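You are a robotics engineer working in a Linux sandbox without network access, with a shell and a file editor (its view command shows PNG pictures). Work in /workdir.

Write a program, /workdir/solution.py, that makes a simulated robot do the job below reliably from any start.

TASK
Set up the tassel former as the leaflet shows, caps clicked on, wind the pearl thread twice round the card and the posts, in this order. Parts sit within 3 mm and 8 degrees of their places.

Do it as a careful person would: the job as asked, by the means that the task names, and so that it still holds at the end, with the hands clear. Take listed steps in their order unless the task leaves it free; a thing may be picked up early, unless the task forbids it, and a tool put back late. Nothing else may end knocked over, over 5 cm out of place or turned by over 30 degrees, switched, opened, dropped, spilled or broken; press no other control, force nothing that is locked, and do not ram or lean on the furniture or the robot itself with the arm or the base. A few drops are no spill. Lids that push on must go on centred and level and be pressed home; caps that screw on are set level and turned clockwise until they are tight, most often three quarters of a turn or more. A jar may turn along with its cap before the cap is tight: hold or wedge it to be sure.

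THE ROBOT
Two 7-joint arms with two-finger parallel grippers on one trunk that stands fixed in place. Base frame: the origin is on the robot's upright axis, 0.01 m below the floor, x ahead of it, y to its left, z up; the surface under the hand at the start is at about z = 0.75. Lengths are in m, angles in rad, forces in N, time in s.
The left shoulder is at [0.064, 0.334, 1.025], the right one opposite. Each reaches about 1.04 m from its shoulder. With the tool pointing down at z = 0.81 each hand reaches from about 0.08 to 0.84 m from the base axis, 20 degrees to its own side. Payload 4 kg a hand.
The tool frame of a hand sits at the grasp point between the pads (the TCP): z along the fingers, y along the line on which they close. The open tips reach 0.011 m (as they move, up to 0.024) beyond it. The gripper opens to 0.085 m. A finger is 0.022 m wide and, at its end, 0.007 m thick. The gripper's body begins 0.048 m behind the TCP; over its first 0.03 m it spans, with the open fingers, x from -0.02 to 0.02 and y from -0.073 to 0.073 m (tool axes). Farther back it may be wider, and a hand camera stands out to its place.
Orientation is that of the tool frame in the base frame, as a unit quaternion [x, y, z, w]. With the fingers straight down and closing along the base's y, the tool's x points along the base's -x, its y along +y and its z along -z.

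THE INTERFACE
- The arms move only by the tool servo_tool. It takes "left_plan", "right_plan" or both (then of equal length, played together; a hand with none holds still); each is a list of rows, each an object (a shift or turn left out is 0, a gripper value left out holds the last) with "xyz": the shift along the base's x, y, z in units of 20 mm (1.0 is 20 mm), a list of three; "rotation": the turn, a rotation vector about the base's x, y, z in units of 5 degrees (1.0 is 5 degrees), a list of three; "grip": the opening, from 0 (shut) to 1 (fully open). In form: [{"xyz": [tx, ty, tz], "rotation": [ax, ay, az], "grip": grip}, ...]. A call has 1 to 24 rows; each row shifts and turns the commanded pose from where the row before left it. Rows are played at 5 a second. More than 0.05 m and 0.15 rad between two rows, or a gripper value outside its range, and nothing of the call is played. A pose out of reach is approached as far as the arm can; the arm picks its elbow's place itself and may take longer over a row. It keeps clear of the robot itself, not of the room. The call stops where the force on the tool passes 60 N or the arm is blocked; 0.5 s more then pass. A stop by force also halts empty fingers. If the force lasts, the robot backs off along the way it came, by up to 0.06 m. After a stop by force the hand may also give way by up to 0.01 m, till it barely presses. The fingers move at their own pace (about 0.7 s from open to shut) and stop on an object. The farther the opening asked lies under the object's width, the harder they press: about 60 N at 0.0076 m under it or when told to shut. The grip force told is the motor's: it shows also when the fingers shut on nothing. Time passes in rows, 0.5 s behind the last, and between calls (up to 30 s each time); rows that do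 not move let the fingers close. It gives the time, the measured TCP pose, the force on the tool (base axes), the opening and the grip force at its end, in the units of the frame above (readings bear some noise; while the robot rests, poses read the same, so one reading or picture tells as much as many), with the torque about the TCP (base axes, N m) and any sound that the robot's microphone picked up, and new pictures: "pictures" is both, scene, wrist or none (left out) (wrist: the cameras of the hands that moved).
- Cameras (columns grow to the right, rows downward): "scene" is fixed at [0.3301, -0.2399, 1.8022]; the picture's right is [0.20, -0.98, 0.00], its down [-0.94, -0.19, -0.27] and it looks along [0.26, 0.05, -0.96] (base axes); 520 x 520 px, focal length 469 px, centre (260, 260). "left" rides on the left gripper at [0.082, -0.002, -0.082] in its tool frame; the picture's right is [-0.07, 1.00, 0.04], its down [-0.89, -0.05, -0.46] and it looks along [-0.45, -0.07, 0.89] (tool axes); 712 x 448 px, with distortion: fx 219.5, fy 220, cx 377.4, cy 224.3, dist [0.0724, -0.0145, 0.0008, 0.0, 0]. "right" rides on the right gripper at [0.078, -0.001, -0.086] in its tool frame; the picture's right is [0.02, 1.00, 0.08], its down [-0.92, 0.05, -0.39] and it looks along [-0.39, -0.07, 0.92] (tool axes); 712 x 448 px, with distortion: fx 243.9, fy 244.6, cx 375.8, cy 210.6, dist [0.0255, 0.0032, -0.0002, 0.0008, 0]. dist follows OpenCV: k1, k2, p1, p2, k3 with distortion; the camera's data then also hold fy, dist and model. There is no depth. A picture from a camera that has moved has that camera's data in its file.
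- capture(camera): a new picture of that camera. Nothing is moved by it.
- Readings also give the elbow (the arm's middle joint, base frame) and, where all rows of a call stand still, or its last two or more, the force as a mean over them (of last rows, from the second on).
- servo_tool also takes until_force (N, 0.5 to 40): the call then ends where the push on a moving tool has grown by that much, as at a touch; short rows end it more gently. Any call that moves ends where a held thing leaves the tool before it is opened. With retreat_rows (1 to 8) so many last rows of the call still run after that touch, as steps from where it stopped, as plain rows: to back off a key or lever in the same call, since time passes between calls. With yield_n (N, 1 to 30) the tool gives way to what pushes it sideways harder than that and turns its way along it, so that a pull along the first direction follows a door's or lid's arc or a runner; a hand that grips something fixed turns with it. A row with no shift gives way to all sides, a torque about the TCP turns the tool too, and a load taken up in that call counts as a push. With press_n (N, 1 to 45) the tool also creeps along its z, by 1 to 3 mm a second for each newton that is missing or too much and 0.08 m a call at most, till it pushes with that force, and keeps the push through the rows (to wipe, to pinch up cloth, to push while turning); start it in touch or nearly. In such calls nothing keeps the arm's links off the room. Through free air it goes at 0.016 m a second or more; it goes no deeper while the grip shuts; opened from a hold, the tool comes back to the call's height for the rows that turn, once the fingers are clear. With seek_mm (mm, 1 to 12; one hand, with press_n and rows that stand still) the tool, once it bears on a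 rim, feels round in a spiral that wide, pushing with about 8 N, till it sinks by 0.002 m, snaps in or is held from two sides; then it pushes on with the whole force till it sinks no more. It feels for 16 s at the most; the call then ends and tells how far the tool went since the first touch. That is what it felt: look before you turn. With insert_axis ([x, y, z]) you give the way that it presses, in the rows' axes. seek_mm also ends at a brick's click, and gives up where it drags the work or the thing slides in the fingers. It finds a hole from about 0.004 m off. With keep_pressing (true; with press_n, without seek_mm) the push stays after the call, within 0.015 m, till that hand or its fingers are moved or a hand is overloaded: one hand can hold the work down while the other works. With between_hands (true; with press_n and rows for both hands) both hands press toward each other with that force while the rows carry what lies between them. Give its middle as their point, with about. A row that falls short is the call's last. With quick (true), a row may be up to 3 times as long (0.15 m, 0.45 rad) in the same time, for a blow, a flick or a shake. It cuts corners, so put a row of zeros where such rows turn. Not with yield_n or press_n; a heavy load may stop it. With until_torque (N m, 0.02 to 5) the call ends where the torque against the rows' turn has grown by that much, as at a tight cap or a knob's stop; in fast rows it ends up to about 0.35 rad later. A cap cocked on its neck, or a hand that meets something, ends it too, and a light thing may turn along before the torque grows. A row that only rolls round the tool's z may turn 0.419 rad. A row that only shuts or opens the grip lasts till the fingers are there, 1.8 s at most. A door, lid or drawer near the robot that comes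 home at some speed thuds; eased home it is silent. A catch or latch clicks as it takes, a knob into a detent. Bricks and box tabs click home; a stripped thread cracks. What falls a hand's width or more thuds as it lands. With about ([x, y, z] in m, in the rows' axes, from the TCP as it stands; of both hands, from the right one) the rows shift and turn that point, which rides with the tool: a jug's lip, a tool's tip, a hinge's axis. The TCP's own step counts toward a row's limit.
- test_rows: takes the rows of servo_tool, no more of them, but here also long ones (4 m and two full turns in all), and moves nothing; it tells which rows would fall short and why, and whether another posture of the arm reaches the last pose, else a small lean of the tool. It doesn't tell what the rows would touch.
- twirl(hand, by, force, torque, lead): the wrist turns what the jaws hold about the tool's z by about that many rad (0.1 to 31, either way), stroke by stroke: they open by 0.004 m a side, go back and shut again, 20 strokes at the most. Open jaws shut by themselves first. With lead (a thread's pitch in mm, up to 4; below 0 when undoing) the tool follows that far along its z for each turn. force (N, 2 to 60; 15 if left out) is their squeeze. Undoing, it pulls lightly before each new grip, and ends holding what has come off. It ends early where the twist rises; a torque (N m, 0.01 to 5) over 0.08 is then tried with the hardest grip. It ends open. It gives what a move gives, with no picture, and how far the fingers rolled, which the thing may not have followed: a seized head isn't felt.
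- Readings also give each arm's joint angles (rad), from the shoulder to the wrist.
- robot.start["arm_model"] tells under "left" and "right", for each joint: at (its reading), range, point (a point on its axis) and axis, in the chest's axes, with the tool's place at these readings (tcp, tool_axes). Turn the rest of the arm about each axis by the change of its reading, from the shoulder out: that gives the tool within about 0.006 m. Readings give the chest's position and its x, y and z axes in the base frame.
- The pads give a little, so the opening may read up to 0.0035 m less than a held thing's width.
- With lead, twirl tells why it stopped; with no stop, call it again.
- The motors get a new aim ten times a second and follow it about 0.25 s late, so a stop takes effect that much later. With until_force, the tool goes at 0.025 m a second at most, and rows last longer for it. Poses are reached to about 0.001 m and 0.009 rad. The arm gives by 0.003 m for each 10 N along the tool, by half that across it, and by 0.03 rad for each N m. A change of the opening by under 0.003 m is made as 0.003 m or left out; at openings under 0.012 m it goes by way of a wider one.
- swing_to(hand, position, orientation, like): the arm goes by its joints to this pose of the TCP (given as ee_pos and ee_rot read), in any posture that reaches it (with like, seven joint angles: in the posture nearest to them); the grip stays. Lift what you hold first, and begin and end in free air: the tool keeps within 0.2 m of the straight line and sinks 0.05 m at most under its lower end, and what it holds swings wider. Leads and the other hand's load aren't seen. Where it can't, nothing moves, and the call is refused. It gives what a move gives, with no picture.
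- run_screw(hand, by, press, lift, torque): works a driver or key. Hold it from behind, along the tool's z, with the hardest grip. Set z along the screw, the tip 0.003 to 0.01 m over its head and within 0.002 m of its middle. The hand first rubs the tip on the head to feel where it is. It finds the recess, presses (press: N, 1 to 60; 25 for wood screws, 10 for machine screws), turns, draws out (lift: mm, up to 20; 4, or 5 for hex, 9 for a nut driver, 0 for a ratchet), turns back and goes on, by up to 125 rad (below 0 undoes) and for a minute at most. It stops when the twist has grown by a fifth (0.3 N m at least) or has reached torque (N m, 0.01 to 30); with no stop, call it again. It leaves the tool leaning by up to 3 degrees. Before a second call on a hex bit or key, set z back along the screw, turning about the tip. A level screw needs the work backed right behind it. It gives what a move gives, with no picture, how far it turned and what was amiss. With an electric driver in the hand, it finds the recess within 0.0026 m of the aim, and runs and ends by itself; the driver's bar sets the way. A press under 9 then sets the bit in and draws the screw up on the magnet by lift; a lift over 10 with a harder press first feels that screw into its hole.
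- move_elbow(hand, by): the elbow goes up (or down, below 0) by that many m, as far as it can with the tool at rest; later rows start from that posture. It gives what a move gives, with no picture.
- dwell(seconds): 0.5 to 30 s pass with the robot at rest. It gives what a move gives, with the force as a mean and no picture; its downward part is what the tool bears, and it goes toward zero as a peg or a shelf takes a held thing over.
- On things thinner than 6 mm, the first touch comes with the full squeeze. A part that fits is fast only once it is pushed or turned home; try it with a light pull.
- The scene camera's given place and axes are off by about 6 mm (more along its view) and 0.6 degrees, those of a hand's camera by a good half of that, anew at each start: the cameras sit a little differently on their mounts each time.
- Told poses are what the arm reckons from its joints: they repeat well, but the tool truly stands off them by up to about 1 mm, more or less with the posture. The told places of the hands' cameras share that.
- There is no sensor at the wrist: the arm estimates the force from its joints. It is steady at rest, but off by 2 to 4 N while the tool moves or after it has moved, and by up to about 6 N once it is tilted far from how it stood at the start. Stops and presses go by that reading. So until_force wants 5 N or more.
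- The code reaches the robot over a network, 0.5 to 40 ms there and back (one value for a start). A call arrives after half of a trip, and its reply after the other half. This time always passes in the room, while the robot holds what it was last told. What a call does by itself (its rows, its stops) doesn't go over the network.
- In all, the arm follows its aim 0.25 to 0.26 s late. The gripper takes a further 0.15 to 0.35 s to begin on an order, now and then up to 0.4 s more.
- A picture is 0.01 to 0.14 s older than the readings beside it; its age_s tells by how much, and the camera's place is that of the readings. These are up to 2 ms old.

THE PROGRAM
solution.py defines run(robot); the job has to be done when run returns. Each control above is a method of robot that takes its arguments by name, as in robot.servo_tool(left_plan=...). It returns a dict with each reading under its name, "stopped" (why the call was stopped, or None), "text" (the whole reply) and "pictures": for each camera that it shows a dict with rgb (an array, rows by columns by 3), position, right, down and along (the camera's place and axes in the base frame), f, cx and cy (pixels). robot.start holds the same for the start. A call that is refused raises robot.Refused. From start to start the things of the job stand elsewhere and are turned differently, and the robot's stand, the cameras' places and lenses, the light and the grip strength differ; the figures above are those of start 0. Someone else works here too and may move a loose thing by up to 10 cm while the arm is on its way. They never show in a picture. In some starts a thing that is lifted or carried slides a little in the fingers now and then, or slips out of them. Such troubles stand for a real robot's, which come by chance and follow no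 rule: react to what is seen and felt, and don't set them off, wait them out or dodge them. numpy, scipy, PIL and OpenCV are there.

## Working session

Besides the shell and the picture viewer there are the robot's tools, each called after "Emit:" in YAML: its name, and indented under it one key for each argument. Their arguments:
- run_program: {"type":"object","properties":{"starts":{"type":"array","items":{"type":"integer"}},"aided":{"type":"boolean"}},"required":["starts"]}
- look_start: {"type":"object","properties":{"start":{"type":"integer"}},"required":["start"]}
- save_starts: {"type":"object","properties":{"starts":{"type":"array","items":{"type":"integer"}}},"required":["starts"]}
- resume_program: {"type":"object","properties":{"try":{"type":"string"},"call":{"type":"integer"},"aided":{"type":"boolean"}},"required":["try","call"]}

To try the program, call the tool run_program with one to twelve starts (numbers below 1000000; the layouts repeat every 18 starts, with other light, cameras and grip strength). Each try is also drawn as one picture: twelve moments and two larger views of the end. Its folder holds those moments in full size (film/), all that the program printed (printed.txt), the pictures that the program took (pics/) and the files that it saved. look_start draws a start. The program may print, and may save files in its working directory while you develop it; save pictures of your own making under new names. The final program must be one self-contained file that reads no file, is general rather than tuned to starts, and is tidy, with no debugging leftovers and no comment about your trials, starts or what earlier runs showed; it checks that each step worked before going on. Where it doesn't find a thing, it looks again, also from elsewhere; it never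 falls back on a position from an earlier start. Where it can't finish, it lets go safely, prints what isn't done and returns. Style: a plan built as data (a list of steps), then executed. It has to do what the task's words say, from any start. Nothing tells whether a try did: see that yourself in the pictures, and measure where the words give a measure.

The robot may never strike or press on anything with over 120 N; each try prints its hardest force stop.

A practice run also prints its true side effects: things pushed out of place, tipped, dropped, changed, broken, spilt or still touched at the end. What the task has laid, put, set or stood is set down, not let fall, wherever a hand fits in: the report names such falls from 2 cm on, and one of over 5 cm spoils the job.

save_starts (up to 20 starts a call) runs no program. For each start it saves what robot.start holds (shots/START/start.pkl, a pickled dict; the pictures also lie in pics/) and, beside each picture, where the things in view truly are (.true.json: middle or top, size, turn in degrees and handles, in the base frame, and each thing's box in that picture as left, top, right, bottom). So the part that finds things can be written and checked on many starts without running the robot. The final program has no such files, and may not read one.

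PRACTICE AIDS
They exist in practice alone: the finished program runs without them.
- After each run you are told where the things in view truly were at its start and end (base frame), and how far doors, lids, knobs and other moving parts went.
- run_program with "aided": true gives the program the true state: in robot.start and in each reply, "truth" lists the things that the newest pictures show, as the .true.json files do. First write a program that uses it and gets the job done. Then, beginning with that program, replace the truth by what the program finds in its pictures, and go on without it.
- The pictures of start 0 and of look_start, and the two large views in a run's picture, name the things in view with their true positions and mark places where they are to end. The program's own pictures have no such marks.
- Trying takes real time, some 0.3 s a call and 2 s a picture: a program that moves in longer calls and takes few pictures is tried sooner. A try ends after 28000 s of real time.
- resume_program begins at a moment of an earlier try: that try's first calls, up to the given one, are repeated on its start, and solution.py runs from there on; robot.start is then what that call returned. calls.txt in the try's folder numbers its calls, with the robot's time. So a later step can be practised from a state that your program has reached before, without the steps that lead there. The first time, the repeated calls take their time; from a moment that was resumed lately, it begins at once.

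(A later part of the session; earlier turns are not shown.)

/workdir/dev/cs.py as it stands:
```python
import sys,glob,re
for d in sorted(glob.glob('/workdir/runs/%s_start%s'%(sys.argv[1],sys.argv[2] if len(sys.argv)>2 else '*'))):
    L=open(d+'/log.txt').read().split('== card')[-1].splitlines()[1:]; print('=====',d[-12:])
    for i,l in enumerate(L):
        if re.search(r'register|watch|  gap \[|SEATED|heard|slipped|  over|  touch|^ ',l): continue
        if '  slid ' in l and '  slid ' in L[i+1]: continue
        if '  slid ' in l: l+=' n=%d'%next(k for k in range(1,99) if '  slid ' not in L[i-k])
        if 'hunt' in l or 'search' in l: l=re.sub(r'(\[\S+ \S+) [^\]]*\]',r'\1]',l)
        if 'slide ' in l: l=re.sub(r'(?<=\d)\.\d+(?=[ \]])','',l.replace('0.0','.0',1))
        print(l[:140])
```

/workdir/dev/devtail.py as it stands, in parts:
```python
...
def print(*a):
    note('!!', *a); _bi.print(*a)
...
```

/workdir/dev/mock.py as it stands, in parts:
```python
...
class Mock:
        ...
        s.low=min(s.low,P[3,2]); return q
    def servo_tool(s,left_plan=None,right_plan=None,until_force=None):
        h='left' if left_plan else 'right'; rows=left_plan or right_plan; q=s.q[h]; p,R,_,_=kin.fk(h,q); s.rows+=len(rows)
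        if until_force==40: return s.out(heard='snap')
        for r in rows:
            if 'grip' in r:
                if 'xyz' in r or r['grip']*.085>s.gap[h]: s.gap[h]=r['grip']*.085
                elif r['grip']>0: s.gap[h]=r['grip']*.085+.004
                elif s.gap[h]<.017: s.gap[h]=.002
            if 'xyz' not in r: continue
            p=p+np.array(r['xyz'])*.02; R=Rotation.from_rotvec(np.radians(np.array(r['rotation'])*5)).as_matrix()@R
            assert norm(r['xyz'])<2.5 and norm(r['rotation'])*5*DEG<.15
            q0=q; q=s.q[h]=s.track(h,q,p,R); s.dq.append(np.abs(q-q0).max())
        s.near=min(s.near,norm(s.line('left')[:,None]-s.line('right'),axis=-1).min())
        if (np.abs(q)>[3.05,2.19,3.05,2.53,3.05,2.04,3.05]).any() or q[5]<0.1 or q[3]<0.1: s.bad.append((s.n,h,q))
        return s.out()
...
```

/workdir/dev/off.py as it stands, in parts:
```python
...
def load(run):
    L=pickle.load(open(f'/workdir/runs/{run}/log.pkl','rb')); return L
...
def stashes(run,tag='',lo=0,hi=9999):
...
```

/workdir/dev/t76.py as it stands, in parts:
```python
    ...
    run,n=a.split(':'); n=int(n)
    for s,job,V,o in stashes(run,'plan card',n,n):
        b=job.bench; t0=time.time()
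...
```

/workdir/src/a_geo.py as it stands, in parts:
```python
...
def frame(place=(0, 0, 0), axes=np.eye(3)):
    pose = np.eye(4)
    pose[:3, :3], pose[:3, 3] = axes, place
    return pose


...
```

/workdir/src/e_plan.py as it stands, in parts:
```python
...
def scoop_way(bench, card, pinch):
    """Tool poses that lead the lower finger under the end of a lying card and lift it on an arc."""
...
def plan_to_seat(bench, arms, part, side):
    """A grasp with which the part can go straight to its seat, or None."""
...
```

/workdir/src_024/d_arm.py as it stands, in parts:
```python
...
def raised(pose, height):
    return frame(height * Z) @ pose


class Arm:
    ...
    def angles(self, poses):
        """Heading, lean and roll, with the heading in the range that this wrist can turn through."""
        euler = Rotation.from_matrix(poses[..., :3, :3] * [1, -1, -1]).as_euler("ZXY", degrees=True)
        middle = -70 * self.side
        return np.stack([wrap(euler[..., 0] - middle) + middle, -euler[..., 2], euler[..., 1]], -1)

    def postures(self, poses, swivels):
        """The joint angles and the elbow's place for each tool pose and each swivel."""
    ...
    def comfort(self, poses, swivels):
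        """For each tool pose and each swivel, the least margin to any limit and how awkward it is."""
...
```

```bash
cd /workdir/dev; for s in 20 22 28; do python3 cs.py 030 $s | head -42; done; cat ../src/d_arm.py
```

```text
===== /030_start20
#143 inspect card [0.65] <0.8 -0.0 -0.4 y0 t2/3>
#143  plan True right 0.82 [86.1 25.0 1.92] 24.4 15.9 0
#147  gap 1.90 1.89
#150 !! TEST: fingers opened on purpose at way 258
#166 hunt card [0.58 0.50] <3.2 1.2 -7.5 y22 t87/75>
#173 inspect card [0.04 0.77] <0.3 0.4 -0.0 y-0 t105/75>
#173  push right [28.9 -91.9 33.5] [26.0 10.0] [-53.3 -10.4 0.00] 19.3
#177  pushed [-52.6 -10.1 -0.36] [0.80 0.30 -1.20]
#184 inspect card [0.14 0.78 0.18] <-0.3 0.1 -0.4 y-0 t90/90>
#191 inspect card [0.85 0.11] <-0.0 -0.3 -0.6 y-0 t90/90>
#191  slide .04 [[-27 -101 26] [-67 -80 26] [-96 -84 26]] [[-13 8] [-38 8] [-88 8]] 11
#202  slid [0.14 -0.21 0.53] [1.90 1.30 10.5] n=9
#216 inspect card [0.77 0.14] <-0.3 0.4 -0.8 y-0 t90/90>
#216  slide .04 [[-85 -75 26] [-92 -75 26] [-101 -67 26]] [[128 8] [108 8] [98 8]] 4
#223  slid [0.83 -1.15 0.24] [2.7 -1.60 11.7] n=4
#237 inspect card [0.75 -0.02] <0.2 -0.4 -1.2 y-0 t90/90>
#237  plan True right 4.3 True 36 16.0 0
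#243 !! card in the grooves: the right arm has no posture for its way
#258 inspect card [0.76 -0.13] <0.2 -0.4 -1.0 y-0 t89/90>
#258  plan True right 4.3 True 36 16.0 0
#264 !! card in the grooves: the right arm has no posture for its way
#277 inspect card [0.76 -0.10] <0.2 -0.5 -0.8 y-0 t90/90>
#277  plan True right 4.3 True 36 16.0 0
#283 !! card in the grooves: the right arm has no posture for its way
#296 inspect card [0.76 -0.01] <0.2 -0.3 -0.9 y-0 t90/90>
#296  plan True right 4.3 True 36 16.0 0
#302 !! card in the grooves: the right arm has no posture for its way
#317 inspect card [0.76 -0.04] <0.2 -0.5 -0.8 y-0 t90/90>
#317  plan True right 4.3 True 36 16.0 0
#323 !! card in the grooves: the right arm has no posture for its way
#338 inspect card [0.76 -0.11] <0.1 -0.3 -0.8 y-0 t90/90>
#338  plan True right 4.3 True 36 16.0 0
#344 !! card in the grooves: the right arm has no posture for its way
#359 inspect card [0.76 -0.12] <0.2 -0.5 -0.6 y-0 t89/90>
#359  plan True right 4.3 True 36 16.0 0
#365 !! card in the grooves: the right arm has no posture for its way
#372 !! Not done: card in the grooves
#372 END clock 862.6 cpu 124.1 wall 879.9
===== /030_start22
#148 inspect card [0.71] <-0.3 0.5 -1.2 y0 t2/3>
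#148  plan True right 3.6 [94.2 25.0 2.1] 24.9 16.0 0
#153  gap 2.1 1.97
#157 !! TEST: fingers opened on purpose at way 100
#172 hunt card [0.53 0.51] <4.1 -2.1 -2.5 y-0 t2/4>
#178 inspect card [0.72] <0.2 0.3 -1.4 y0 t4/4>
#178  plan True right 3.6 [94.4 25.0 4.0] 24.9 16.0 0
#183  gap 2.1 1.97
#186 !! TEST: fingers opened on purpose at way 58
#201 hunt card [0.72 0.68] <0.5 -1.9 -7.8 y-2 t89/103>
#207 inspect card [0.81 0.25] <-0.2 -0.0 -0.6 y-1 t77/103>
#207  push right [1.96 -203.0 20.0] [94.4 10.0] [-12.3 5.9 0.00] 3.6
#211  pushed [-11.6 5.9 0.23] [-0.90 1.20 -0.80]
#221 inspect card [0.68 0.26] <1.4 -0.3 -8.4 y1 t89/103>
#221  slide .04 [[-47 -162 25] [-71 -156 25] [-96 -158 25]] [[94 8] [94 8] [94 8]] 7
#223 !! card in the grooves: the fingers met something on their way down
#236 inspect card [0.83 0.28] <0.1 0.1 -0.8 y0 t77/103>
#236  push right [1.03 -202.7 20.0] [94.5 10.0] [-12.4 5.9 0.00] 3.7
#241  pushed [-12.1 5.3 0.41] [-0.80 1.30 -1.10]
#252 inspect card [0.67 0.25] <1.0 -0.0 -9.1 y1 t91/103>
#252  slide .04 [[-48 -162 25] [-72 -156 25] [-96 -158 25]] [[94 8] [94 8] [94 8]] 7
#254 !! card in the grooves: the fingers met something on their way down
#267 inspect card [0.84 0.27] <0.0 0.1 -0.5 y0 t77/103>
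#267  push right [0.89 -202.3 20.0] [94.5 10.0] [-12.3 5.9 0.00] 3.6
#271  pushed [-12.5 5.3 -0.47] [0.80 0.60 -0.90]
#281 inspect card [0.66 0.23] <0.5 1.2 -4.9 y1 t85/103>
#281  push right [-1.57 -213.0 2.0] [-85.5 10.0] [-21.4 18.3 0.00] 18.1
#286  pushed [-13.8 8.7 0.40] [-2.5 1.40 -1.20]
#295 inspect card [0.85 0.14] <0.2 0.2 -0.6 y-1 t90/90>
#295  slide .04 [[-51 -161 25] [-71 -156 25] [-96 -158 25]] [[94 8] [94 8] [94 8]] 7
#304  slid [0.50 -0.78 1.08] [4.4 4.0 8.3] n=7
#316 inspect card [0.82 0.06] <-0.5 -0.1 -0.8 y-0 t90/90>
#316  plan True right 6.5 True 29 16.0 0
#324 !! card in the grooves: the right arm has no posture for its way
#338 inspect card [0.83 0.06] <-0.5 -0.0 -0.4 y-0 t90/90>
#338  plan True right 6.5 True 29 16.0 0
#346 !! card in the grooves: the right arm has no posture for its way
#360 inspect card [0.83 0.05] <-0.6 -0.0 -0.5 y-0 t90/90>
#360  plan True right 6.5 True 29 16.0 0
#369 !! card in the grooves: the right arm has no posture for its way
#383 inspect card [0.83 0.04] <-0.6 0.1 -0.4 y-0 t90/90>
===== /030_start28
#153 inspect card [0.53] <0.3 -0.2 -0.3 y0 t3/3>
#153  search [0.53 0.30] <0.4 -0.2 -0.4 y0 t3/3>
#153  plan True right 0.96 [87.0 25.0 2.7] 25.1 16.0 0
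#158  gap 1.90 1.96
#161 !! TEST: fingers opened on purpose at way 253
#178 hunt card [0.75 0.57] <0.0 0.9 0.1 y0 t90/90>
#186 inspect card [0.68 -0.07] <0.2 1.0 -0.2 y0 t90/90>
#186  slide .04 [[-11 -97 25] [-59 -82 25] [-100 -72 25]] [[130 8] [100 8] [95 8]] 12
#198  slid [-0.39 0.64 0.19] [2.6 0.80 8.9] n=9
#211 inspect card [0.64 -0.21] <-0.3 0.6 0.0 y0 t90/90>
#211  slide .04 [[-79 -74 25] [-92 -75 25] [-100 -71 25]] [[95 8] [95 8] [95 8]] 4
#218  slid [-0.65 -0.61 0.18] [3.5 -0.20 7.8] n=4
#231 inspect card [0.67 -0.17] <0.2 0.7 -0.1 y0 t90/90>
#231  plan True right 3.8 True 36 16.0 0
#237 !! card in the grooves: the right arm has no posture for its way
#253 inspect card [0.67 -0.19] <0.3 1.0 -0.1 y0 t90/90>
#253  plan True right 3.8 True 36 16.0 0
#259 !! card in the grooves: the right arm has no posture for its way
#275 inspect card [0.67 -0.15] <0.2 0.8 -0.0 y0 t90/90>
#275  plan True right 3.8 True 36 16.0 0
#281 !! card in the grooves: the right arm has no posture for its way
#297 inspect card [0.67 -0.16] <0.3 0.8 0.1 y0 t90/90>
#297  plan True right 3.8 True 36 16.0 0
#303 !! card in the grooves: the right arm has no posture for its way
#319 inspect card [0.67 -0.15] <-0.1 1.0 0.1 y0 t90/90>
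#319  plan True right 3.8 True 36 16.0 0
#325 !! card in the grooves: the right arm has no posture for its way
#341 inspect card [0.66 -0.17] <0.1 0.7 -0.2 y0 t90/90>
#341  plan True right 3.8 True 36 16.0 0
#347 !! card in the grooves: the right arm has no posture for its way
#363 inspect card [0.67 -0.17] <0.3 0.8 0.0 y0 t90/90>
#363  plan True right 3.8 True 36 16.0 0
#369 !! card in the grooves: the right arm has no posture for its way
#378 !! Not done: card in the grooves
#378 END clock 835.6 cpu 123.6 wall 878.6


# ---------------------------------------------------------------- the arms

WRIST_TO_TCP, UPPER_ARM, FOREARM, STRETCH = 0.3095, 0.421, 0.3144, 0.7275
# How far the elbow may stand out to the side, in degrees about the line from shoulder to wrist.
SWIVELS = np.arange(10, 105, 0.5)
# The joint angles that are used: clear of the joints' ends, and of a straight shoulder, elbow or wrist.
JOINT_RANGES = np.array([(-2.8, 2.8), (0.25, 2), (-2.8, 2.8), (0.28, 2.42), (-0.7, 2.75), (0.55, 1.92), (-2.85, 2.85)])
FULLY_OPEN = 0.085


class Trouble(Exception):
    """Something did not go as planned; the step may be tried again."""


def attitude(heading, lean, roll=0):
    """Tool axes with the fingers leaning from straight down toward a heading, the camera on top."""
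    angles = np.stack(np.broadcast_arrays(heading, roll, np.negative(lean)), -1)
    return Rotation.from_euler("ZXY", angles, degrees=True).as_matrix() * [1, -1, -1]


def raised(pose, height):
    return frame(height * Z) @ pose


class Arm:
    """One arm with its gripper and camera, and the part that it holds."""

    def __init__(self, robot, reading, name):
        self.robot, self.reading, self.name = robot, reading, name
        self.side, self.offset = 1 if name == "left" else -1, np.zeros(3)
        upright, level = reading["arm_model"][name]["point"][:2]
        self.shoulder = reading["chest position"] + np.r_[upright[:2], level[2]] @ reading["chest axes"]
        picture = reading["pictures"][name]
        self.camera, self.eye = Camera(picture), carry(inv(self.pose), picture["position"])
        self.other = self.part = self.hold = self.width = self.origin = None
        self.clicked = False

    def call(self, control, **arguments):
        try:
            reply = getattr(self.robot, control)(**arguments)
        except self.robot.Refused as refusal:
            raise Trouble(f"{control} was refused: {refusal}") from None
        self.reading.update(reply)
        self.clicked |= any(sound in str(reply.get("heard")) for sound in ("snap", "click"))
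        return reply

    def correct(self, offset):
        """From now on, take the arm to stand off its told place by this much."""
        self.offset, self.shoulder = self.offset + offset, self.shoulder + offset

    def read(self, what):
        return np.array(self.reading[f"{self.name}_{what}"], float)

    @property
    def pose(self):
        return frame(self.read("ee_pos") + self.offset, Rotation.from_quat(self.read("ee_rot")).as_matrix())

    @property
    def gap(self):
        return float(self.read("finger_gap"))

    @property
    def holding(self):
        return self.part is not None and self.gap > max(0.4 * self.width, self.width - 0.0033)

    def boxes(self, gap=None):
        return gripper_boxes(self.gap if gap is None else gap, self.eye)

    def placed(self, pose=None):
        return [((self.pose if pose is None else pose) @ local, half) for local, half in self.boxes()]

    def angles(self, poses):
        """Heading, lean and roll, with the heading in the range that this wrist can turn through."""
        euler = Rotation.from_matrix(poses[..., :3, :3] * [1, -1, -1]).as_euler("ZXY", degrees=True)
        middle = -70 * self.side
        return np.stack([wrap(euler[..., 0] - middle) + middle, -euler[..., 2], euler[..., 1]], -1)

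    def postures(self, poses, swivels):
        """The joint angles and the elbow's place for each tool pose and each swivel."""
        wrist = (poses[:, :3, 3] - WRIST_TO_TCP * poses[:, :3, 2] - self.shoulder)[:, None]
        reach = np.clip(norm(wrist, axis=-1, keepdims=True), 0.2, UPPER_ARM + FOREARM - 1e-4)
        line, out = unit(wrist), unit(np.cross(Z, wrist))
        along = (UPPER_ARM ** 2 - FOREARM ** 2 + reach ** 2) / (2 * reach)
        swivels = np.reshape(swivels, (-1, 1)) * DEG
        across = np.cross(line, out) * np.cos(swivels) + self.side * out * np.sin(swivels)
        elbow = along * line + np.sqrt(UPPER_ARM ** 2 - along ** 2) * across
        hinge = np.cross(across, line)
        upper, fore = (np.stack([np.cross(hinge, link), hinge, link], -1)
                       for link in (unit(elbow), unit(reach * line - elbow)))
        hand = np.swapaxes(fore, -1, -2) @ poses[:, None, :3, :3] * [-1, -1, 1]

        def ball(axes, first_sign):
            return [first_sign * np.arctan2(axes[..., 1, 2], axes[..., 0, 2]), np.arccos(axes[..., 2, 2].clip(-1, 1)),
                    self.side * np.arctan2(axes[..., 2, 1], -axes[..., 2, 0])]

        bend = np.arccos((upper[..., 2] * fore[..., 2]).sum(-1))
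        return np.stack(ball(upper, -self.side) + [bend] + ball(hand, self.side), -1), self.shoulder + elbow

    @property
    def swivel(self):
        return SWIVELS[norm(self.postures(self.pose[None], SWIVELS)[1][0] - self.read("elbow"), axis=1).argmin()]

    def eased(self, poses, hold=None, part=None):
        """The poses, leaned by a few degrees about the held part's foot where the arm is too short for them."""
        hold, part = (hold, part) if part else (self.hold, self.part)
        pivots = (poses @ hold)[:, :3, 3] + part.shape.skin[:, 2].min() * Z if part else poses[:, :3, 3]
        home, back = self.shoulder - pivots, poses[:, :3, 3] - WRIST_TO_TCP * poses[:, :3, 2] - pivots
        a, b = norm(home, axis=1), norm(back, axis=1)
        now, widest = np.arccos(np.clip([(home * back).sum(1), (a * a + b * b - STRETCH ** 2) / 2] / a / b, -1, 1))
        turns = unit(np.cross(back, home)) * np.clip(now - widest, 0, 4.5 * DEG)[:, None]
        levers = poses[:, :3, 3] - pivots
        return nudged(poses, np.c_[Rotation.from_rotvec(turns).apply(levers) - levers, turns])

    def comfort(self, poses, swivels):
        """For each tool pose and each swivel, the least margin to any limit and how awkward it is."""
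        joints, elbow = self.postures(poses, swivels)
        wrist = (poses[:, :3, 3] - WRIST_TO_TCP * poses[:, :3, 2])[:, None] + 0 * elbow
        over_table = [elbow[..., 2] - WORK_HEIGHT - 0.16, wrist[..., 2] - WORK_HEIGHT - 0.1]
        under_shelf = [np.maximum(1.28 - joint[..., 2], 0.5 - joint[..., 0]) for joint in (elbow, wrist)]
        margins = np.concatenate([joints - JOINT_RANGES[:, 0], JOINT_RANGES[:, 1] - joints,
                                  8 * np.stack(over_table + under_shelf + [wrist[..., 0] - 0.18], -1)], -1)
        return margins.min(-1), (np.maximum(1 - margins / 0.45, 0) ** 2).sum(-1) + ((swivels - 55) / 80) ** 2

    def strain(self, poses, slack=0.0):
        """How awkward each tool pose is for this arm (inf: out of reach)."""
        margin, cost = self.comfort(poses, np.arange(20, 100, 15))
        heading = self.angles(poses)[:, 0] * -self.side
        fine = (margin > -slack) & (np.abs(heading[:, None] - 70) < 165)
        return np.where(fine, cost, np.inf).min(1) + ((heading - 30) / 150) ** 2

    def prepare(self, poses, may_move=True):
        """Move the elbow so that the arm gets as far along the poses as it can; tells how far to go.

        On its way the arm takes the postures that change its joints least, so the elbow drifts.
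        """
        poses = np.array(poses)
        (joints, elbows), (margin, cost) = self.postures(poses, SWIVELS), self.comfort(poses, SWIVELS)
        now = SWIVELS.searchsorted(self.swivel)
        fine = margin > min(-0.08, margin[0, now] - 0.02)
        fine[1:, [0, -1]] = False
        track = [[now] + [start for start in range(10, len(SWIVELS), 15)
                          if may_move and fine[0, min(start, now):max(start, now) + 1].all()]]
        for before, after in zip(joints, joints[1:]):
            track.append(norm(after - before[track[-1], None], axis=-1).argmin(1))
        visited = np.arange(len(poses))[:, None], np.array(track)
        counts = fine[visited].cumprod(0).sum(0) - 1
        bother = (visited[1][0] != now) * (0.3 if len(poses) > 8 else 10)
        best = np.lexsort((cost[visited].mean(0) / 2 + cost[visited][-1] + bother, -counts))[0]
        if counts[best] < 1:
            raise Trouble(f"the {self.name} arm has no posture for its way")
        if best:
            by = elbows[0, track[0][best], 2] - self.read("elbow")[2]
            self.call("move_elbow", hand=self.name, by=float(np.clip(by, -0.4, 0.4)))
            return len(poses) if self.twisted else self.prepare(poses, may_move=False)
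        return counts[0] if counts[0] == len(poses) - 1 else max(1, 2 * counts[0] // 3)

    def aimed(self, eye, heading, lean):
        """The tool pose that puts the camera at this place."""
        axes = attitude(heading, lean)
        return frame(eye - axes @ self.eye, axes)

    def between(self, start, end, step, at_least=0):
        """Poses from start to end, close enough together to be rows."""
        a, b = self.angles(start), self.angles(end)
        count = int(max(norm(end[:3, 3] - start[:3, 3]) / step, norm(b - a) / 7, at_least)) + 1
        return [frame(place, attitude(*angles)) for place, angles in
                zip(np.linspace(start[:3, 3], end[:3, 3], count + 1)[1:], np.linspace(a, b, count + 1)[1:])]

    def move(self, legs, gap=None, **options):
        """Go through legs of (pose, step). Tells whether the tool touched something on the way."""
        way, poses = [self.pose], [self.pose]
        for pose, step in legs:
            way += list(self.eased(np.array(self.between(way[-1], pose, step))))
        # A joint that is hurried lags, and the others make up for it, which throws the elbow off.
        haste = np.abs(wrap(np.diff(self.postures(np.array(way), [55, self.swivel])[0], axis=0) / DEG)).max((1, 2)) / 9
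        for pose, count in zip(way[1:], haste):
            poses += self.between(poses[-1], pose, 0.045, min(count, 3))
        grip = {} if gap is None else {"grip": gap / FULLY_OPEN}
        while len(poses) > 1:
            count = 24 if options or len(poses) < 7 or self.twisted else min(24, self.prepare(poses))
            rows = [{"xyz": ((b - a)[:3, 3] / 0.02).tolist(),
                     "rotation": (Rotation.from_matrix((b @ inv(a))[:3, :3]).as_rotvec() / DEG / 5).tolist(), **grip}
                    for a, b in zip(poses[:count], poses[1:])]
            reply, poses = self.call("servo_tool", **{f"{self.name}_plan": rows}, **options), poses[count:]
            if self.part is not None and not self.holding:
                raise Trouble(f"the {self.part.kind} slipped out of the fingers")
            if reply["stopped"] or any("out of reach" in key for key in reply):
                if "until_force" in options:
                    return True
                raise Trouble(f"the {self.name} arm did not get where it should")
        return False

    def go(self, pose, step=0.02, **options):
        return self.move([(pose, step)], **options)

    def grip(self, gap):
        self.call("servo_tool", **{f"{self.name}_plan": [{"grip": float(np.clip(gap / FULLY_OPEN, 0, 1))}]})

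    def swing(self, pose):
        self.call("swing_to", hand=self.name, position=pose[:3, 3].tolist(),
                  orientation=Rotation.from_matrix(pose[:3, :3]).as_quat().tolist(),
                  like=self.postures(pose[None], 55)[0][0, 0].tolist())

    @property
    def twisted(self):
        """Whether the arm is in none of the postures that are planned with."""
        return norm(self.postures(self.pose[None], SWIVELS)[0][0] - self.read("joint angles"), axis=1).min() > 1

    def look(self):
        picture = self.call("capture", camera=self.name)["pictures"][self.name]
        picture = dict(picture, position=picture["position"] + self.offset)
        return View(self.camera, picture, self.placed() + self.other.placed(), self.pose, self.gap)
```

```bash
cd /workdir/dev; sed -n '/^#237  plan/,/^#258/p' ../runs/030_start20/log.txt | cut -c1-200; sed -n '236,248p' ../runs/030_start20/calls.txt | cut -c1-200; sed -n '/^#316  plan/,/^#338/p' ../runs/030_start22/log.txt | cut -c1-200; cat off.py | head -40; cat devtail.py | head -80
```

```text
#237  plan True right 4.3 True 36 16.0 0
#243 !! card in the grooves: the right arm has no posture for its way
#250  register <0.7 -0.5 -0.7 y-0 t0/0> [0.64 0.72]
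#250  SEATED card <110.1 87.2 80.2 y-31 t3/90> [0.44 2.7 -1.18] [0.05]
#250  gap [0.76 0.00]
#258 inspect card [0.76 -0.13] <0.2 -0.4 -1.0 y-0 t89/90>
236 569.9 s servo_tool
237 570.0 s capture
238 573.1 s move_elbow
239 576.8 s servo_tool
240 578.5 s move_elbow
241 580.1 s servo_tool
242 581.0 s servo_tool
243 582.0 s servo_tool
244 583.1 s move_elbow
245 587.5 s servo_tool
246 587.5 s capture
247 588.8 s move_elbow
248 594.3 s servo_tool
#316  plan True right 6.5 True 29 16.0 0
#324 !! card in the grooves: the right arm has no posture for its way
#330  register <-0.0 1.1 -0.9 y0 t0/0> [0.62 0.61]
#330  SEATED card <93.5 186.0 82.0 y13 t1/90> [-1.44 -2.2 -2.8] [0.02]
#330  gap [0.70 0.57]
#338 inspect card [0.83 0.06] <-0.5 -0.0 -0.4 y-0 t90/90>
# offline helpers
import sys,pickle,glob,time
SRC=sorted(glob.glob('/workdir/src/[a-z]_*.py'))
exec(compile(''.join(open(f).read() for f in SRC),'all','exec'))
np.set_printoptions(precision=2,suppress=True,linewidth=200)
def load(run):
    L=pickle.load(open(f'/workdir/runs/{run}/log.pkl','rb')); return L
def mkview(d,cams):
    c=cams.get(d['cam']) or cams.setdefault(d['cam'],Camera(d))
    if d['cam']=='scene': v=View(c,d)
    else:
        T=frame(d['p'],d['R']); v=View(c,d,[(T@p,h) for p,h in gripper_boxes(d['gap'],carry(inv(T),d['position']))],T,d['gap'])
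    v.d=d; return v
def true(d,name): return [t for t in d['truth'] if name in t['name'] and 'centre' in t]
def tpose(t,foot=False):
    p=np.array(t['centre'],float)
    if foot: p[2]=t['foot_top_z'][0]
    return frame(p)@turn(Z,wrap(t['yaw']-90,180))
def draw(v,items,centre=None,hw=None,N=320,mask=False,gamma=0.7):
    im=(255*(np.clip(v.rgb-BLACK,0,255)/255.)**gamma).astype(np.uint8)
    if mask: im[cv2.resize(v.depth,im.shape[1::-1],interpolation=0)<8,2]=160
    if centre is None: k=1;o=np.zeros(2)
    else:
        c=carry(inv(v.pose),centre); r=hw*v.camera.focal[0]/max(c[2],0.02); k=N/2/r; o=v.camera.project(c)[0]-r
        im=cv2.warpAffine(im,np.array([[k,0,-o[0]*k],[0,k,-o[1]*k]]),(N,N),flags=cv2.INTER_CUBIC)
    im=np.ascontiguousarray(im)
    for sh,T in items:
        px,n,l=outline(v,sh,(inv(v.pose)@T)[None])
        for (a,b),w in zip((px[0]-o)*k,l[0]):
            if w>0: cv2.line(im,tuple(((a*.8+b*.2)*16).astype(int)),tuple(((a*.2+b*.8)*16).astype(int)),(0,255,255),1,cv2.LINE_AA,4)
    return im
def sheet(ims,c,out='/workdir/v/a.png'):
    ims=list(ims)+[ims[0]*0]*(-len(ims)%c)
    cv2.imwrite(out,np.vstack([np.hstack(ims[i:i+c]) for i in range(0,len(ims),c)])[...,::-1])
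def label(im,s): cv2.putText(im,s,(2,12),0,0.42,(255,255,0)); return im
RUNS=['008_start%d'%i for i in (0,1,4,5,6,7,8,68)]
def setup(run):
    """cameras calibrated from the true places"""
    L=load(run);cams={}
    V=[mkview(d,cams) for d in L if d['tag']=='calib']; d=V[4].d

def angle(a, b):
    return np.arccos(np.clip(unit(a) @ unit(b), -1, 1)) / DEG


# ---- development only ----
import pickle as _pk, time as _time, traceback as _tb, builtins as _bi
_S = dict(n=0, truth={}, clock=0, f=None, rec=[], ims=[], t0=_time.time())
_NAMES = dict(post='grooved post', collar='post collar', card='laminate former card', cap='red post cap', bead='teal end bead', reel='reel holder', stand='winding stand', board='maroon winding board')
def _fmt(a):
    if isinstance(a, (float, np.floating)): return '%.2f' % a if abs(a) < 2 else '%.1f' % a
    if isinstance(a, (list, tuple, np.ndarray)): return '[' + ' '.join(map(_fmt, a)) + ']'
    return str(a)
def note(*a):
    if _S['f'] is None: _S['f'] = open('log.txt', 'w')
    _S['f'].write('#%d ' % _S['n'] + ' '.join(map(_fmt, a)) + '\n'); _S['f'].flush()
def print(*a):
    note('!!', *a); _bi.print(*a)
def versus(kind, pose):
    ts = _S['truth'].get(_NAMES[kind])
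    if not ts: return '-'
    n, ts = ts
    p = pose[:3, 3] + (kind == 'post') * 0.0043 * pose[:3, 2]
    t = min(ts, key=lambda t: norm(p - t['centre'])); c = np.array(t['centre'])
    if kind in ('stand', 'reel'): c[2] = t['foot_top_z'][0]
    return '<%.1f %.1f %.1f y%.0f t%.0f/%d%s>' % (*(p - c) * 1000, wrap(bearing(pose[:3, 1]) - t['yaw'], 180) * (kind not in ('cap', 'bead', 'reel')), angle(pose[:3, 2], Z), t['tilt'], '' if n == _S['n'] else ' old')
def show(tag, views, shape, pose, N=200, lift=0):
    for v in views:
        im = (255 * (np.clip(v.rgb - BLACK, 0, 255) / 255.) ** 0.7).astype(np.uint8)
        c = carry(inv(v.pose), pose[:3, 3] + lift * Z); r = max(0.03, 1.25 * np.abs(shape.skin).max()) * v.camera.focal[0] / max(c[2], 0.02); k = N / 2 / r; o = v.camera.project(c)[0] - r
        im = cv2.warpAffine(im, np.array([[k, 0, -o[0] * k], [0, k, -o[1] * k]]), (N, N), flags=cv2.INTER_CUBIC)
        px, n, l = outline(v, shape, (inv(v.pose) @ pose)[None])
        for (a, b), w in zip((px[0] - o) * k, l[0]):
            if w > 0 and not lift: cv2.line(im, tuple(((a * .75 + b * .25) * 16).astype(int)), tuple(((a * .25 + b * .75) * 16).astype(int)), (0, 255, 255), 1, cv2.LINE_AA, 4)
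        cv2.putText(im, '%d %s' % (_S['n'], tag), (2, 12), 0, 0.42, (255, 255, 0)); _S['ims'].append((_S['n'], tag, im))
class _Rec:
    def __init__(s, robot):
        s.r = robot; s.Refused = robot.Refused; s.start = s.keep('start', {}, robot.start)
    def keep(s, name, kw, r):
        r = dict(r); d = {}
        for t in r.get('truth') or []:
            if 'centre' in t and 'tilt' in t: d.setdefault(t['name'], []).append(t)
        if r.get('pictures'): _S['truth'].update({k: (_S['n'], v) for k, v in d.items()})
        q = dict(r); q['pictures'] = {c: {k: v for k, v in p.items() if k != 'rgb'} for c, p in (r.get('pictures') or {}).items()}
        _S['rec'].append((name, kw, q)); r.pop('truth', None); _S['clock'] = r.get('clock', _S['clock'])
        if r.get('heard') or (r.get('stopped') and 'until_force' not in kw): note('   heard/stop', r.get('heard'), str(r.get('stopped'))[:60])
        return r
    def __getattr__(s, name):
        def f(**kw):
            _S['n'] += 1
            return s.keep(name, kw, getattr(s.r, name)(**kw))
        return f
_run, _init, _look = run, Job.__init__, Arm.look
def _init2(job, robot):
    _init(job, robot); _S['job'] = job; _S['stash'] = []
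def _look2(arm):
    v = _look(arm); v.n, v.name = _S['n'], arm.name; return v
Job.__init__, Arm.look = _init2, _look2
def stash(tag, views=(), part=None, **more):
    job = _S['job']; b = job.bench
    if b is None: return
    ix = lambda p: b.parts.index(p) if p in b.parts else None
    _S['stash'].append(copy.deepcopy(dict(n=_S['n'], tag=tag, more=more, part=ix(part), truth=_S['truth'],
        bench={k: v for k, v in vars(b).items() if k not in ('shapes', 'parts')}, parts=[{k: v for k, v in vars(p).items() if k != 'shape'} for p in b.parts],
        job={k: v for k, v in vars(job).items() if k not in ('arms', 'left', 'right', 'bench')},
        views=[dict(n=v.n, name=v.name, told=v.told, robot_boxes=v.robot_boxes, tool=v.tool, gap=v.gap) for v in views],
        arms={a.name: dict(part=ix(a.part), hold=a.hold, width=a.width, cam={k: getattr(a.camera, k) for k in ('mount', 'white', 'felt')}) for a in job.arms})))
def run(robot):
    try: _run(_Rec(robot))
    except Exception: print(_tb.format_exc()[-700:])
    finally:
        note('END clock', _S['clock'], 'cpu', _time.process_time(), 'wall', _time.time() - _S['t0'])
        _pk.dump(_S['rec'], open('rec.pkl', 'wb')); _pk.dump(_S['ims'], open('ims.pkl', 'wb')); _pk.dump(_S['stash'], open('stash.pkl', 'wb'))
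```

```bash
cd /workdir/dev; cat > t77.py <<'EOF'
from off import *
for run,n in (('030_20',237),('030_22',316),('030_28',231)):
    R=pickle.load(open('/workdir/runs/%s/rec.pkl'%run.replace('_','_start'),'rb'))
    for s,job,V,o in stashes(run,'plan card',n,n):
        a=job.right; b=job.bench
        for i in range(n,n+9):
            name,kw,q=R[i]; P=frame(q['right_ee_pos'],Rotation.from_quat(q['right_ee_rot']).as_matrix())
            print(i,name,len(kw.get('right_plan',[])),P[:3,3],a.angles(P),np.array(q['right_joint angles']),np.array(q['right_elbow']))
        g=plan_to_seat(b,job.arms,o,0); way=scoop_way(b,o.pose,g.pick)
        print(a.angles(way)); 
        for h in (0,0.035,0.08,0.15):
            print(h,a.comfort(raised(way[:1],h),np.arange(20,105,10))[0])
        print(a.postures(way[:1],np.arange(20,105,20))[0][0])
EOF
python3 t77.py
```

```text
Traceback (most recent call last):
  File "/workdir/dev/t77.py", line 7, in <module>
    name,kw,q=R[i]; P=frame(q['right_ee_pos'],Rotation.from_quat(q['right_ee_rot']).as_matrix())
                            ~^^^^^^^^^^^^^^^^
KeyError: 'right_ee_pos'
```

```bash
cd /workdir/dev; sed -i "s/            name,kw,q=R\[i\]; P=/            name,kw,q=R[i]\n            if 'right_ee_pos' not in q: continue\n            P=/" t77.py; python3 t77.py
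```

```text
238 move_elbow 0 [ 0.52 -0.2   0.83] [16.57 -3.7   0.07] [-0.35  1.46 -1.77  1.61  1.4   1.8  -1.  ] [ 0.45 -0.49  1.08]
239 servo_tool 16 [ 0.48 -0.17  0.93] [-21.82  13.87  21.81] [-0.65  1.01 -1.72  2.08  1.37  1.13 -1.97] [ 0.33 -0.55  1.26]
240 move_elbow 0 [ 0.48 -0.17  0.93] [-21.76  13.66  21.76] [-0.53  1.31 -1.99  2.08  1.51  1.55 -2.04] [ 0.4  -0.55  1.14]
241 servo_tool 5 [ 0.47 -0.17  0.93] [-35.69  19.95  29.84] [-0.48  1.22 -1.92  2.29  1.7   1.57 -2.59] [ 0.4  -0.53  1.18]
242 servo_tool 2 [ 0.47 -0.18  0.93] [-41.13  22.46  32.71] [-0.43  1.18 -1.88  2.36  1.75  1.64 -2.81] [ 0.41 -0.5   1.19]
243 servo_tool 1 [ 0.47 -0.18  0.93] [-43.92  23.71  34.26] [-0.39  1.16 -1.85  2.39  1.77  1.67 -2.92] [ 0.41 -0.49  1.2 ]
244 move_elbow 0 [ 0.47 -0.18  0.93] [-43.92  23.71  34.26] [-0.42  1.07 -1.78  2.39  1.76  1.55 -2.94] [ 0.39 -0.49  1.23]
245 servo_tool 14 [ 0.51 -0.03  0.85] [-8.69 44.29 -0.05] [ 0.23  1.18 -1.26  1.96  1.89  1.67 -2.32] [ 0.44 -0.25  1.19]
[[-71.38  36.    50.  ]
 [-71.38  36.    50.  ]
 [-71.38  36.    50.  ]
 [-71.38  36.    50.  ]
 [-71.38  36.    50.  ]
 [-71.38  36.    50.  ]]
0 [[ 0.06  0.06  0.06 -0.   -0.17 -0.33 -0.48 -0.62 -0.75]]
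0.035 [[ 0.03  0.03  0.03  0.01 -0.16 -0.33 -0.49 -0.65 -0.79]]
0.08 [[ 0.01  0.01  0.01  0.01 -0.15 -0.32 -0.49 -0.66 -0.82]]
0.15 [[ 0.02  0.02  0.02  0.02 -0.13 -0.31 -0.48 -0.66 -0.83]]
[[ 0.7   1.13 -0.36  2.36  1.87  1.43  1.81]
 [ 0.46  1.26 -0.69  2.36  1.89  1.76  1.91]
 [ 0.28  1.45 -0.96  2.36  1.96  2.09  2.04]
 [ 0.16  1.68 -1.19  2.36  2.1   2.4   2.23]
 [ 0.09  1.93 -1.41  2.36  2.45  2.67  2.63]]
317 move_elbow 0 [ 0.62 -0.27  0.84] [ 6.88 -3.67 -0.01] [-0.41  1.41 -1.67  1.25  1.4   1.76 -0.75] [ 0.44 -0.51  1.1 ]
318 servo_tool 16 [ 0.58 -0.27  0.83] [-41.34  13.42  25.9 ] [-0.74  1.48 -1.71  2.03  1.84  1.36 -2.1 ] [ 0.36 -0.62  1.07]
319 move_elbow 0 [ 0.58 -0.27  0.83] [-41.33  13.3   25.84] [-0.73  1.53 -1.75  2.02  1.86  1.42 -2.09] [ 0.36 -0.62  1.05]
320 servo_tool 5 [ 0.58 -0.27  0.83] [-54.27  17.62  32.49] [-0.66  1.53 -1.68  2.2   2.11  1.56 -2.57] [ 0.38 -0.6   1.05]
321 move_elbow 0 [ 0.58 -0.27  0.83] [-54.27  17.62  32.49] [-0.65  1.58 -1.73  2.2   2.12  1.62 -2.53] [ 0.39 -0.59  1.03]
322 servo_tool 2 [ 0.57 -0.27  0.83] [-59.78  19.83  35.55] [-0.58  1.59 -1.69  2.25  2.21  1.73 -2.73] [ 0.4  -0.57  1.02]
323 servo_tool 1 [ 0.57 -0.27  0.82] [-63.02  20.77  37.33] [-0.54  1.59 -1.66  2.27  2.25  1.8  -2.83] [ 0.41 -0.56  1.02]
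324 servo_tool 1 [ 0.57 -0.27  0.82] [-65.85  21.8   38.83] [-0.5   1.6  -1.64  2.28  2.29  1.86 -2.93] [ 0.42 -0.54  1.02]
[[-86.15  29.    50.  ]
 [-86.15  29.    50.  ]
 [-86.15  29.    50.  ]
 [-86.15  29.    50.  ]
 [-86.15  29.    50.  ]
 [-86.15  29.    50.  ]]
0 [[ 0.24  0.24  0.24  0.16  0.02 -0.12 -0.25 -0.37 -0.47]]
0.035 [[ 0.22  0.22  0.22  0.17  0.02 -0.13 -0.27 -0.4  -0.51]]
0.08 [[ 0.21  0.21  0.21  0.18  0.02 -0.13 -0.28 -0.42 -0.55]]
0.15 [[ 0.23  0.23  0.23  0.2   0.03 -0.13 -0.29 -0.44 -0.59]]
[[ 0.33  1.04 -0.4   2.18  1.99  1.3   2.07]
 [ 0.09  1.18 -0.74  2.18  2.04  1.61  2.22]
 [-0.08  1.37 -1.03  2.18  2.15  1.9   2.39]
 [-0.18  1.61 -1.28  2.18  2.33  2.17  2.63]
 [-0.22  1.86 -1.51  2.18  2.63  2.39  2.98]]
232 move_elbow 0 [ 0.52 -0.21  0.86] [14.25 -3.58 -0.01] [-0.38  1.45 -1.82  1.6   1.38  1.84 -1.02] [ 0.44 -0.5   1.08]
233 servo_tool 14 [ 0.49 -0.18  0.86] [-26.73  12.96  21.05] [-0.57  1.32 -1.74  2.17  1.66  1.37 -2.17] [ 0.4  -0.56  1.14]
234 move_elbow 0 [ 0.49 -0.18  0.86] [-27.24  12.9   21.  ] [-0.53  1.46 -1.87  2.17  1.7   1.56 -2.17] [ 0.41 -0.55  1.08]
235 servo_tool 4 [ 0.48 -0.18  0.86] [-38.5   16.85  26.38] [-0.44  1.42 -1.81  2.31  1.84  1.64 -2.59] [ 0.43 -0.52  1.09]
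236 servo_tool 2 [ 0.48 -0.18  0.86] [-43.63  19.56  29.27] [-0.38  1.39 -1.76  2.37  1.9   1.72 -2.81] [ 0.44 -0.5   1.11]
237 servo_tool 1 [ 0.47 -0.18  0.86] [-46.11  20.57  30.54] [-0.35  1.38 -1.74  2.4   1.92  1.76 -2.92] [ 0.44 -0.48  1.11]
238 servo_tool 4 [ 0.47 -0.18  0.91] [-46.24  20.62  30.34] [-0.39  1.23 -1.83  2.34  1.76  1.69 -2.86] [ 0.42 -0.49  1.17]
239 move_elbow 0 [ 0.47 -0.18  0.91] [-46.12  20.62  30.44] [-0.46  0.9  -1.56  2.33  1.74  1.24 -2.92] [ 0.35 -0.49  1.29]
[[-84.76  36.    50.  ]
 [-84.76  36.    50.  ]
 [-84.76  36.    50.  ]
 [-84.76  36.    50.  ]
 [-84.76  36.    50.  ]
 [-84.76  36.    50.  ]]
0 [[ 0.21  0.21  0.21  0.05 -0.12 -0.29 -0.46 -0.62 -0.78]]
0.035 [[ 0.19  0.19  0.19  0.04 -0.14 -0.31 -0.48 -0.65 -0.81]]
0.08 [[ 0.18  0.18  0.18  0.02 -0.15 -0.32 -0.5  -0.67 -0.84]]
0.15 [[ 0.2   0.2   0.15 -0.02 -0.19 -0.36 -0.53 -0.7  -0.87]]
[[ 0.71  1.05 -0.39  2.21  1.58  1.36  1.94]
 [ 0.47  1.19 -0.73  2.21  1.65  1.7   1.96]
 [ 0.3   1.39 -1.02  2.21  1.73  2.04  2.  ]
 [ 0.19  1.62 -1.27  2.21  1.85  2.38  2.09]
 [ 0.14  1.87 -1.5   2.21  2.11  2.7   2.33]]
```

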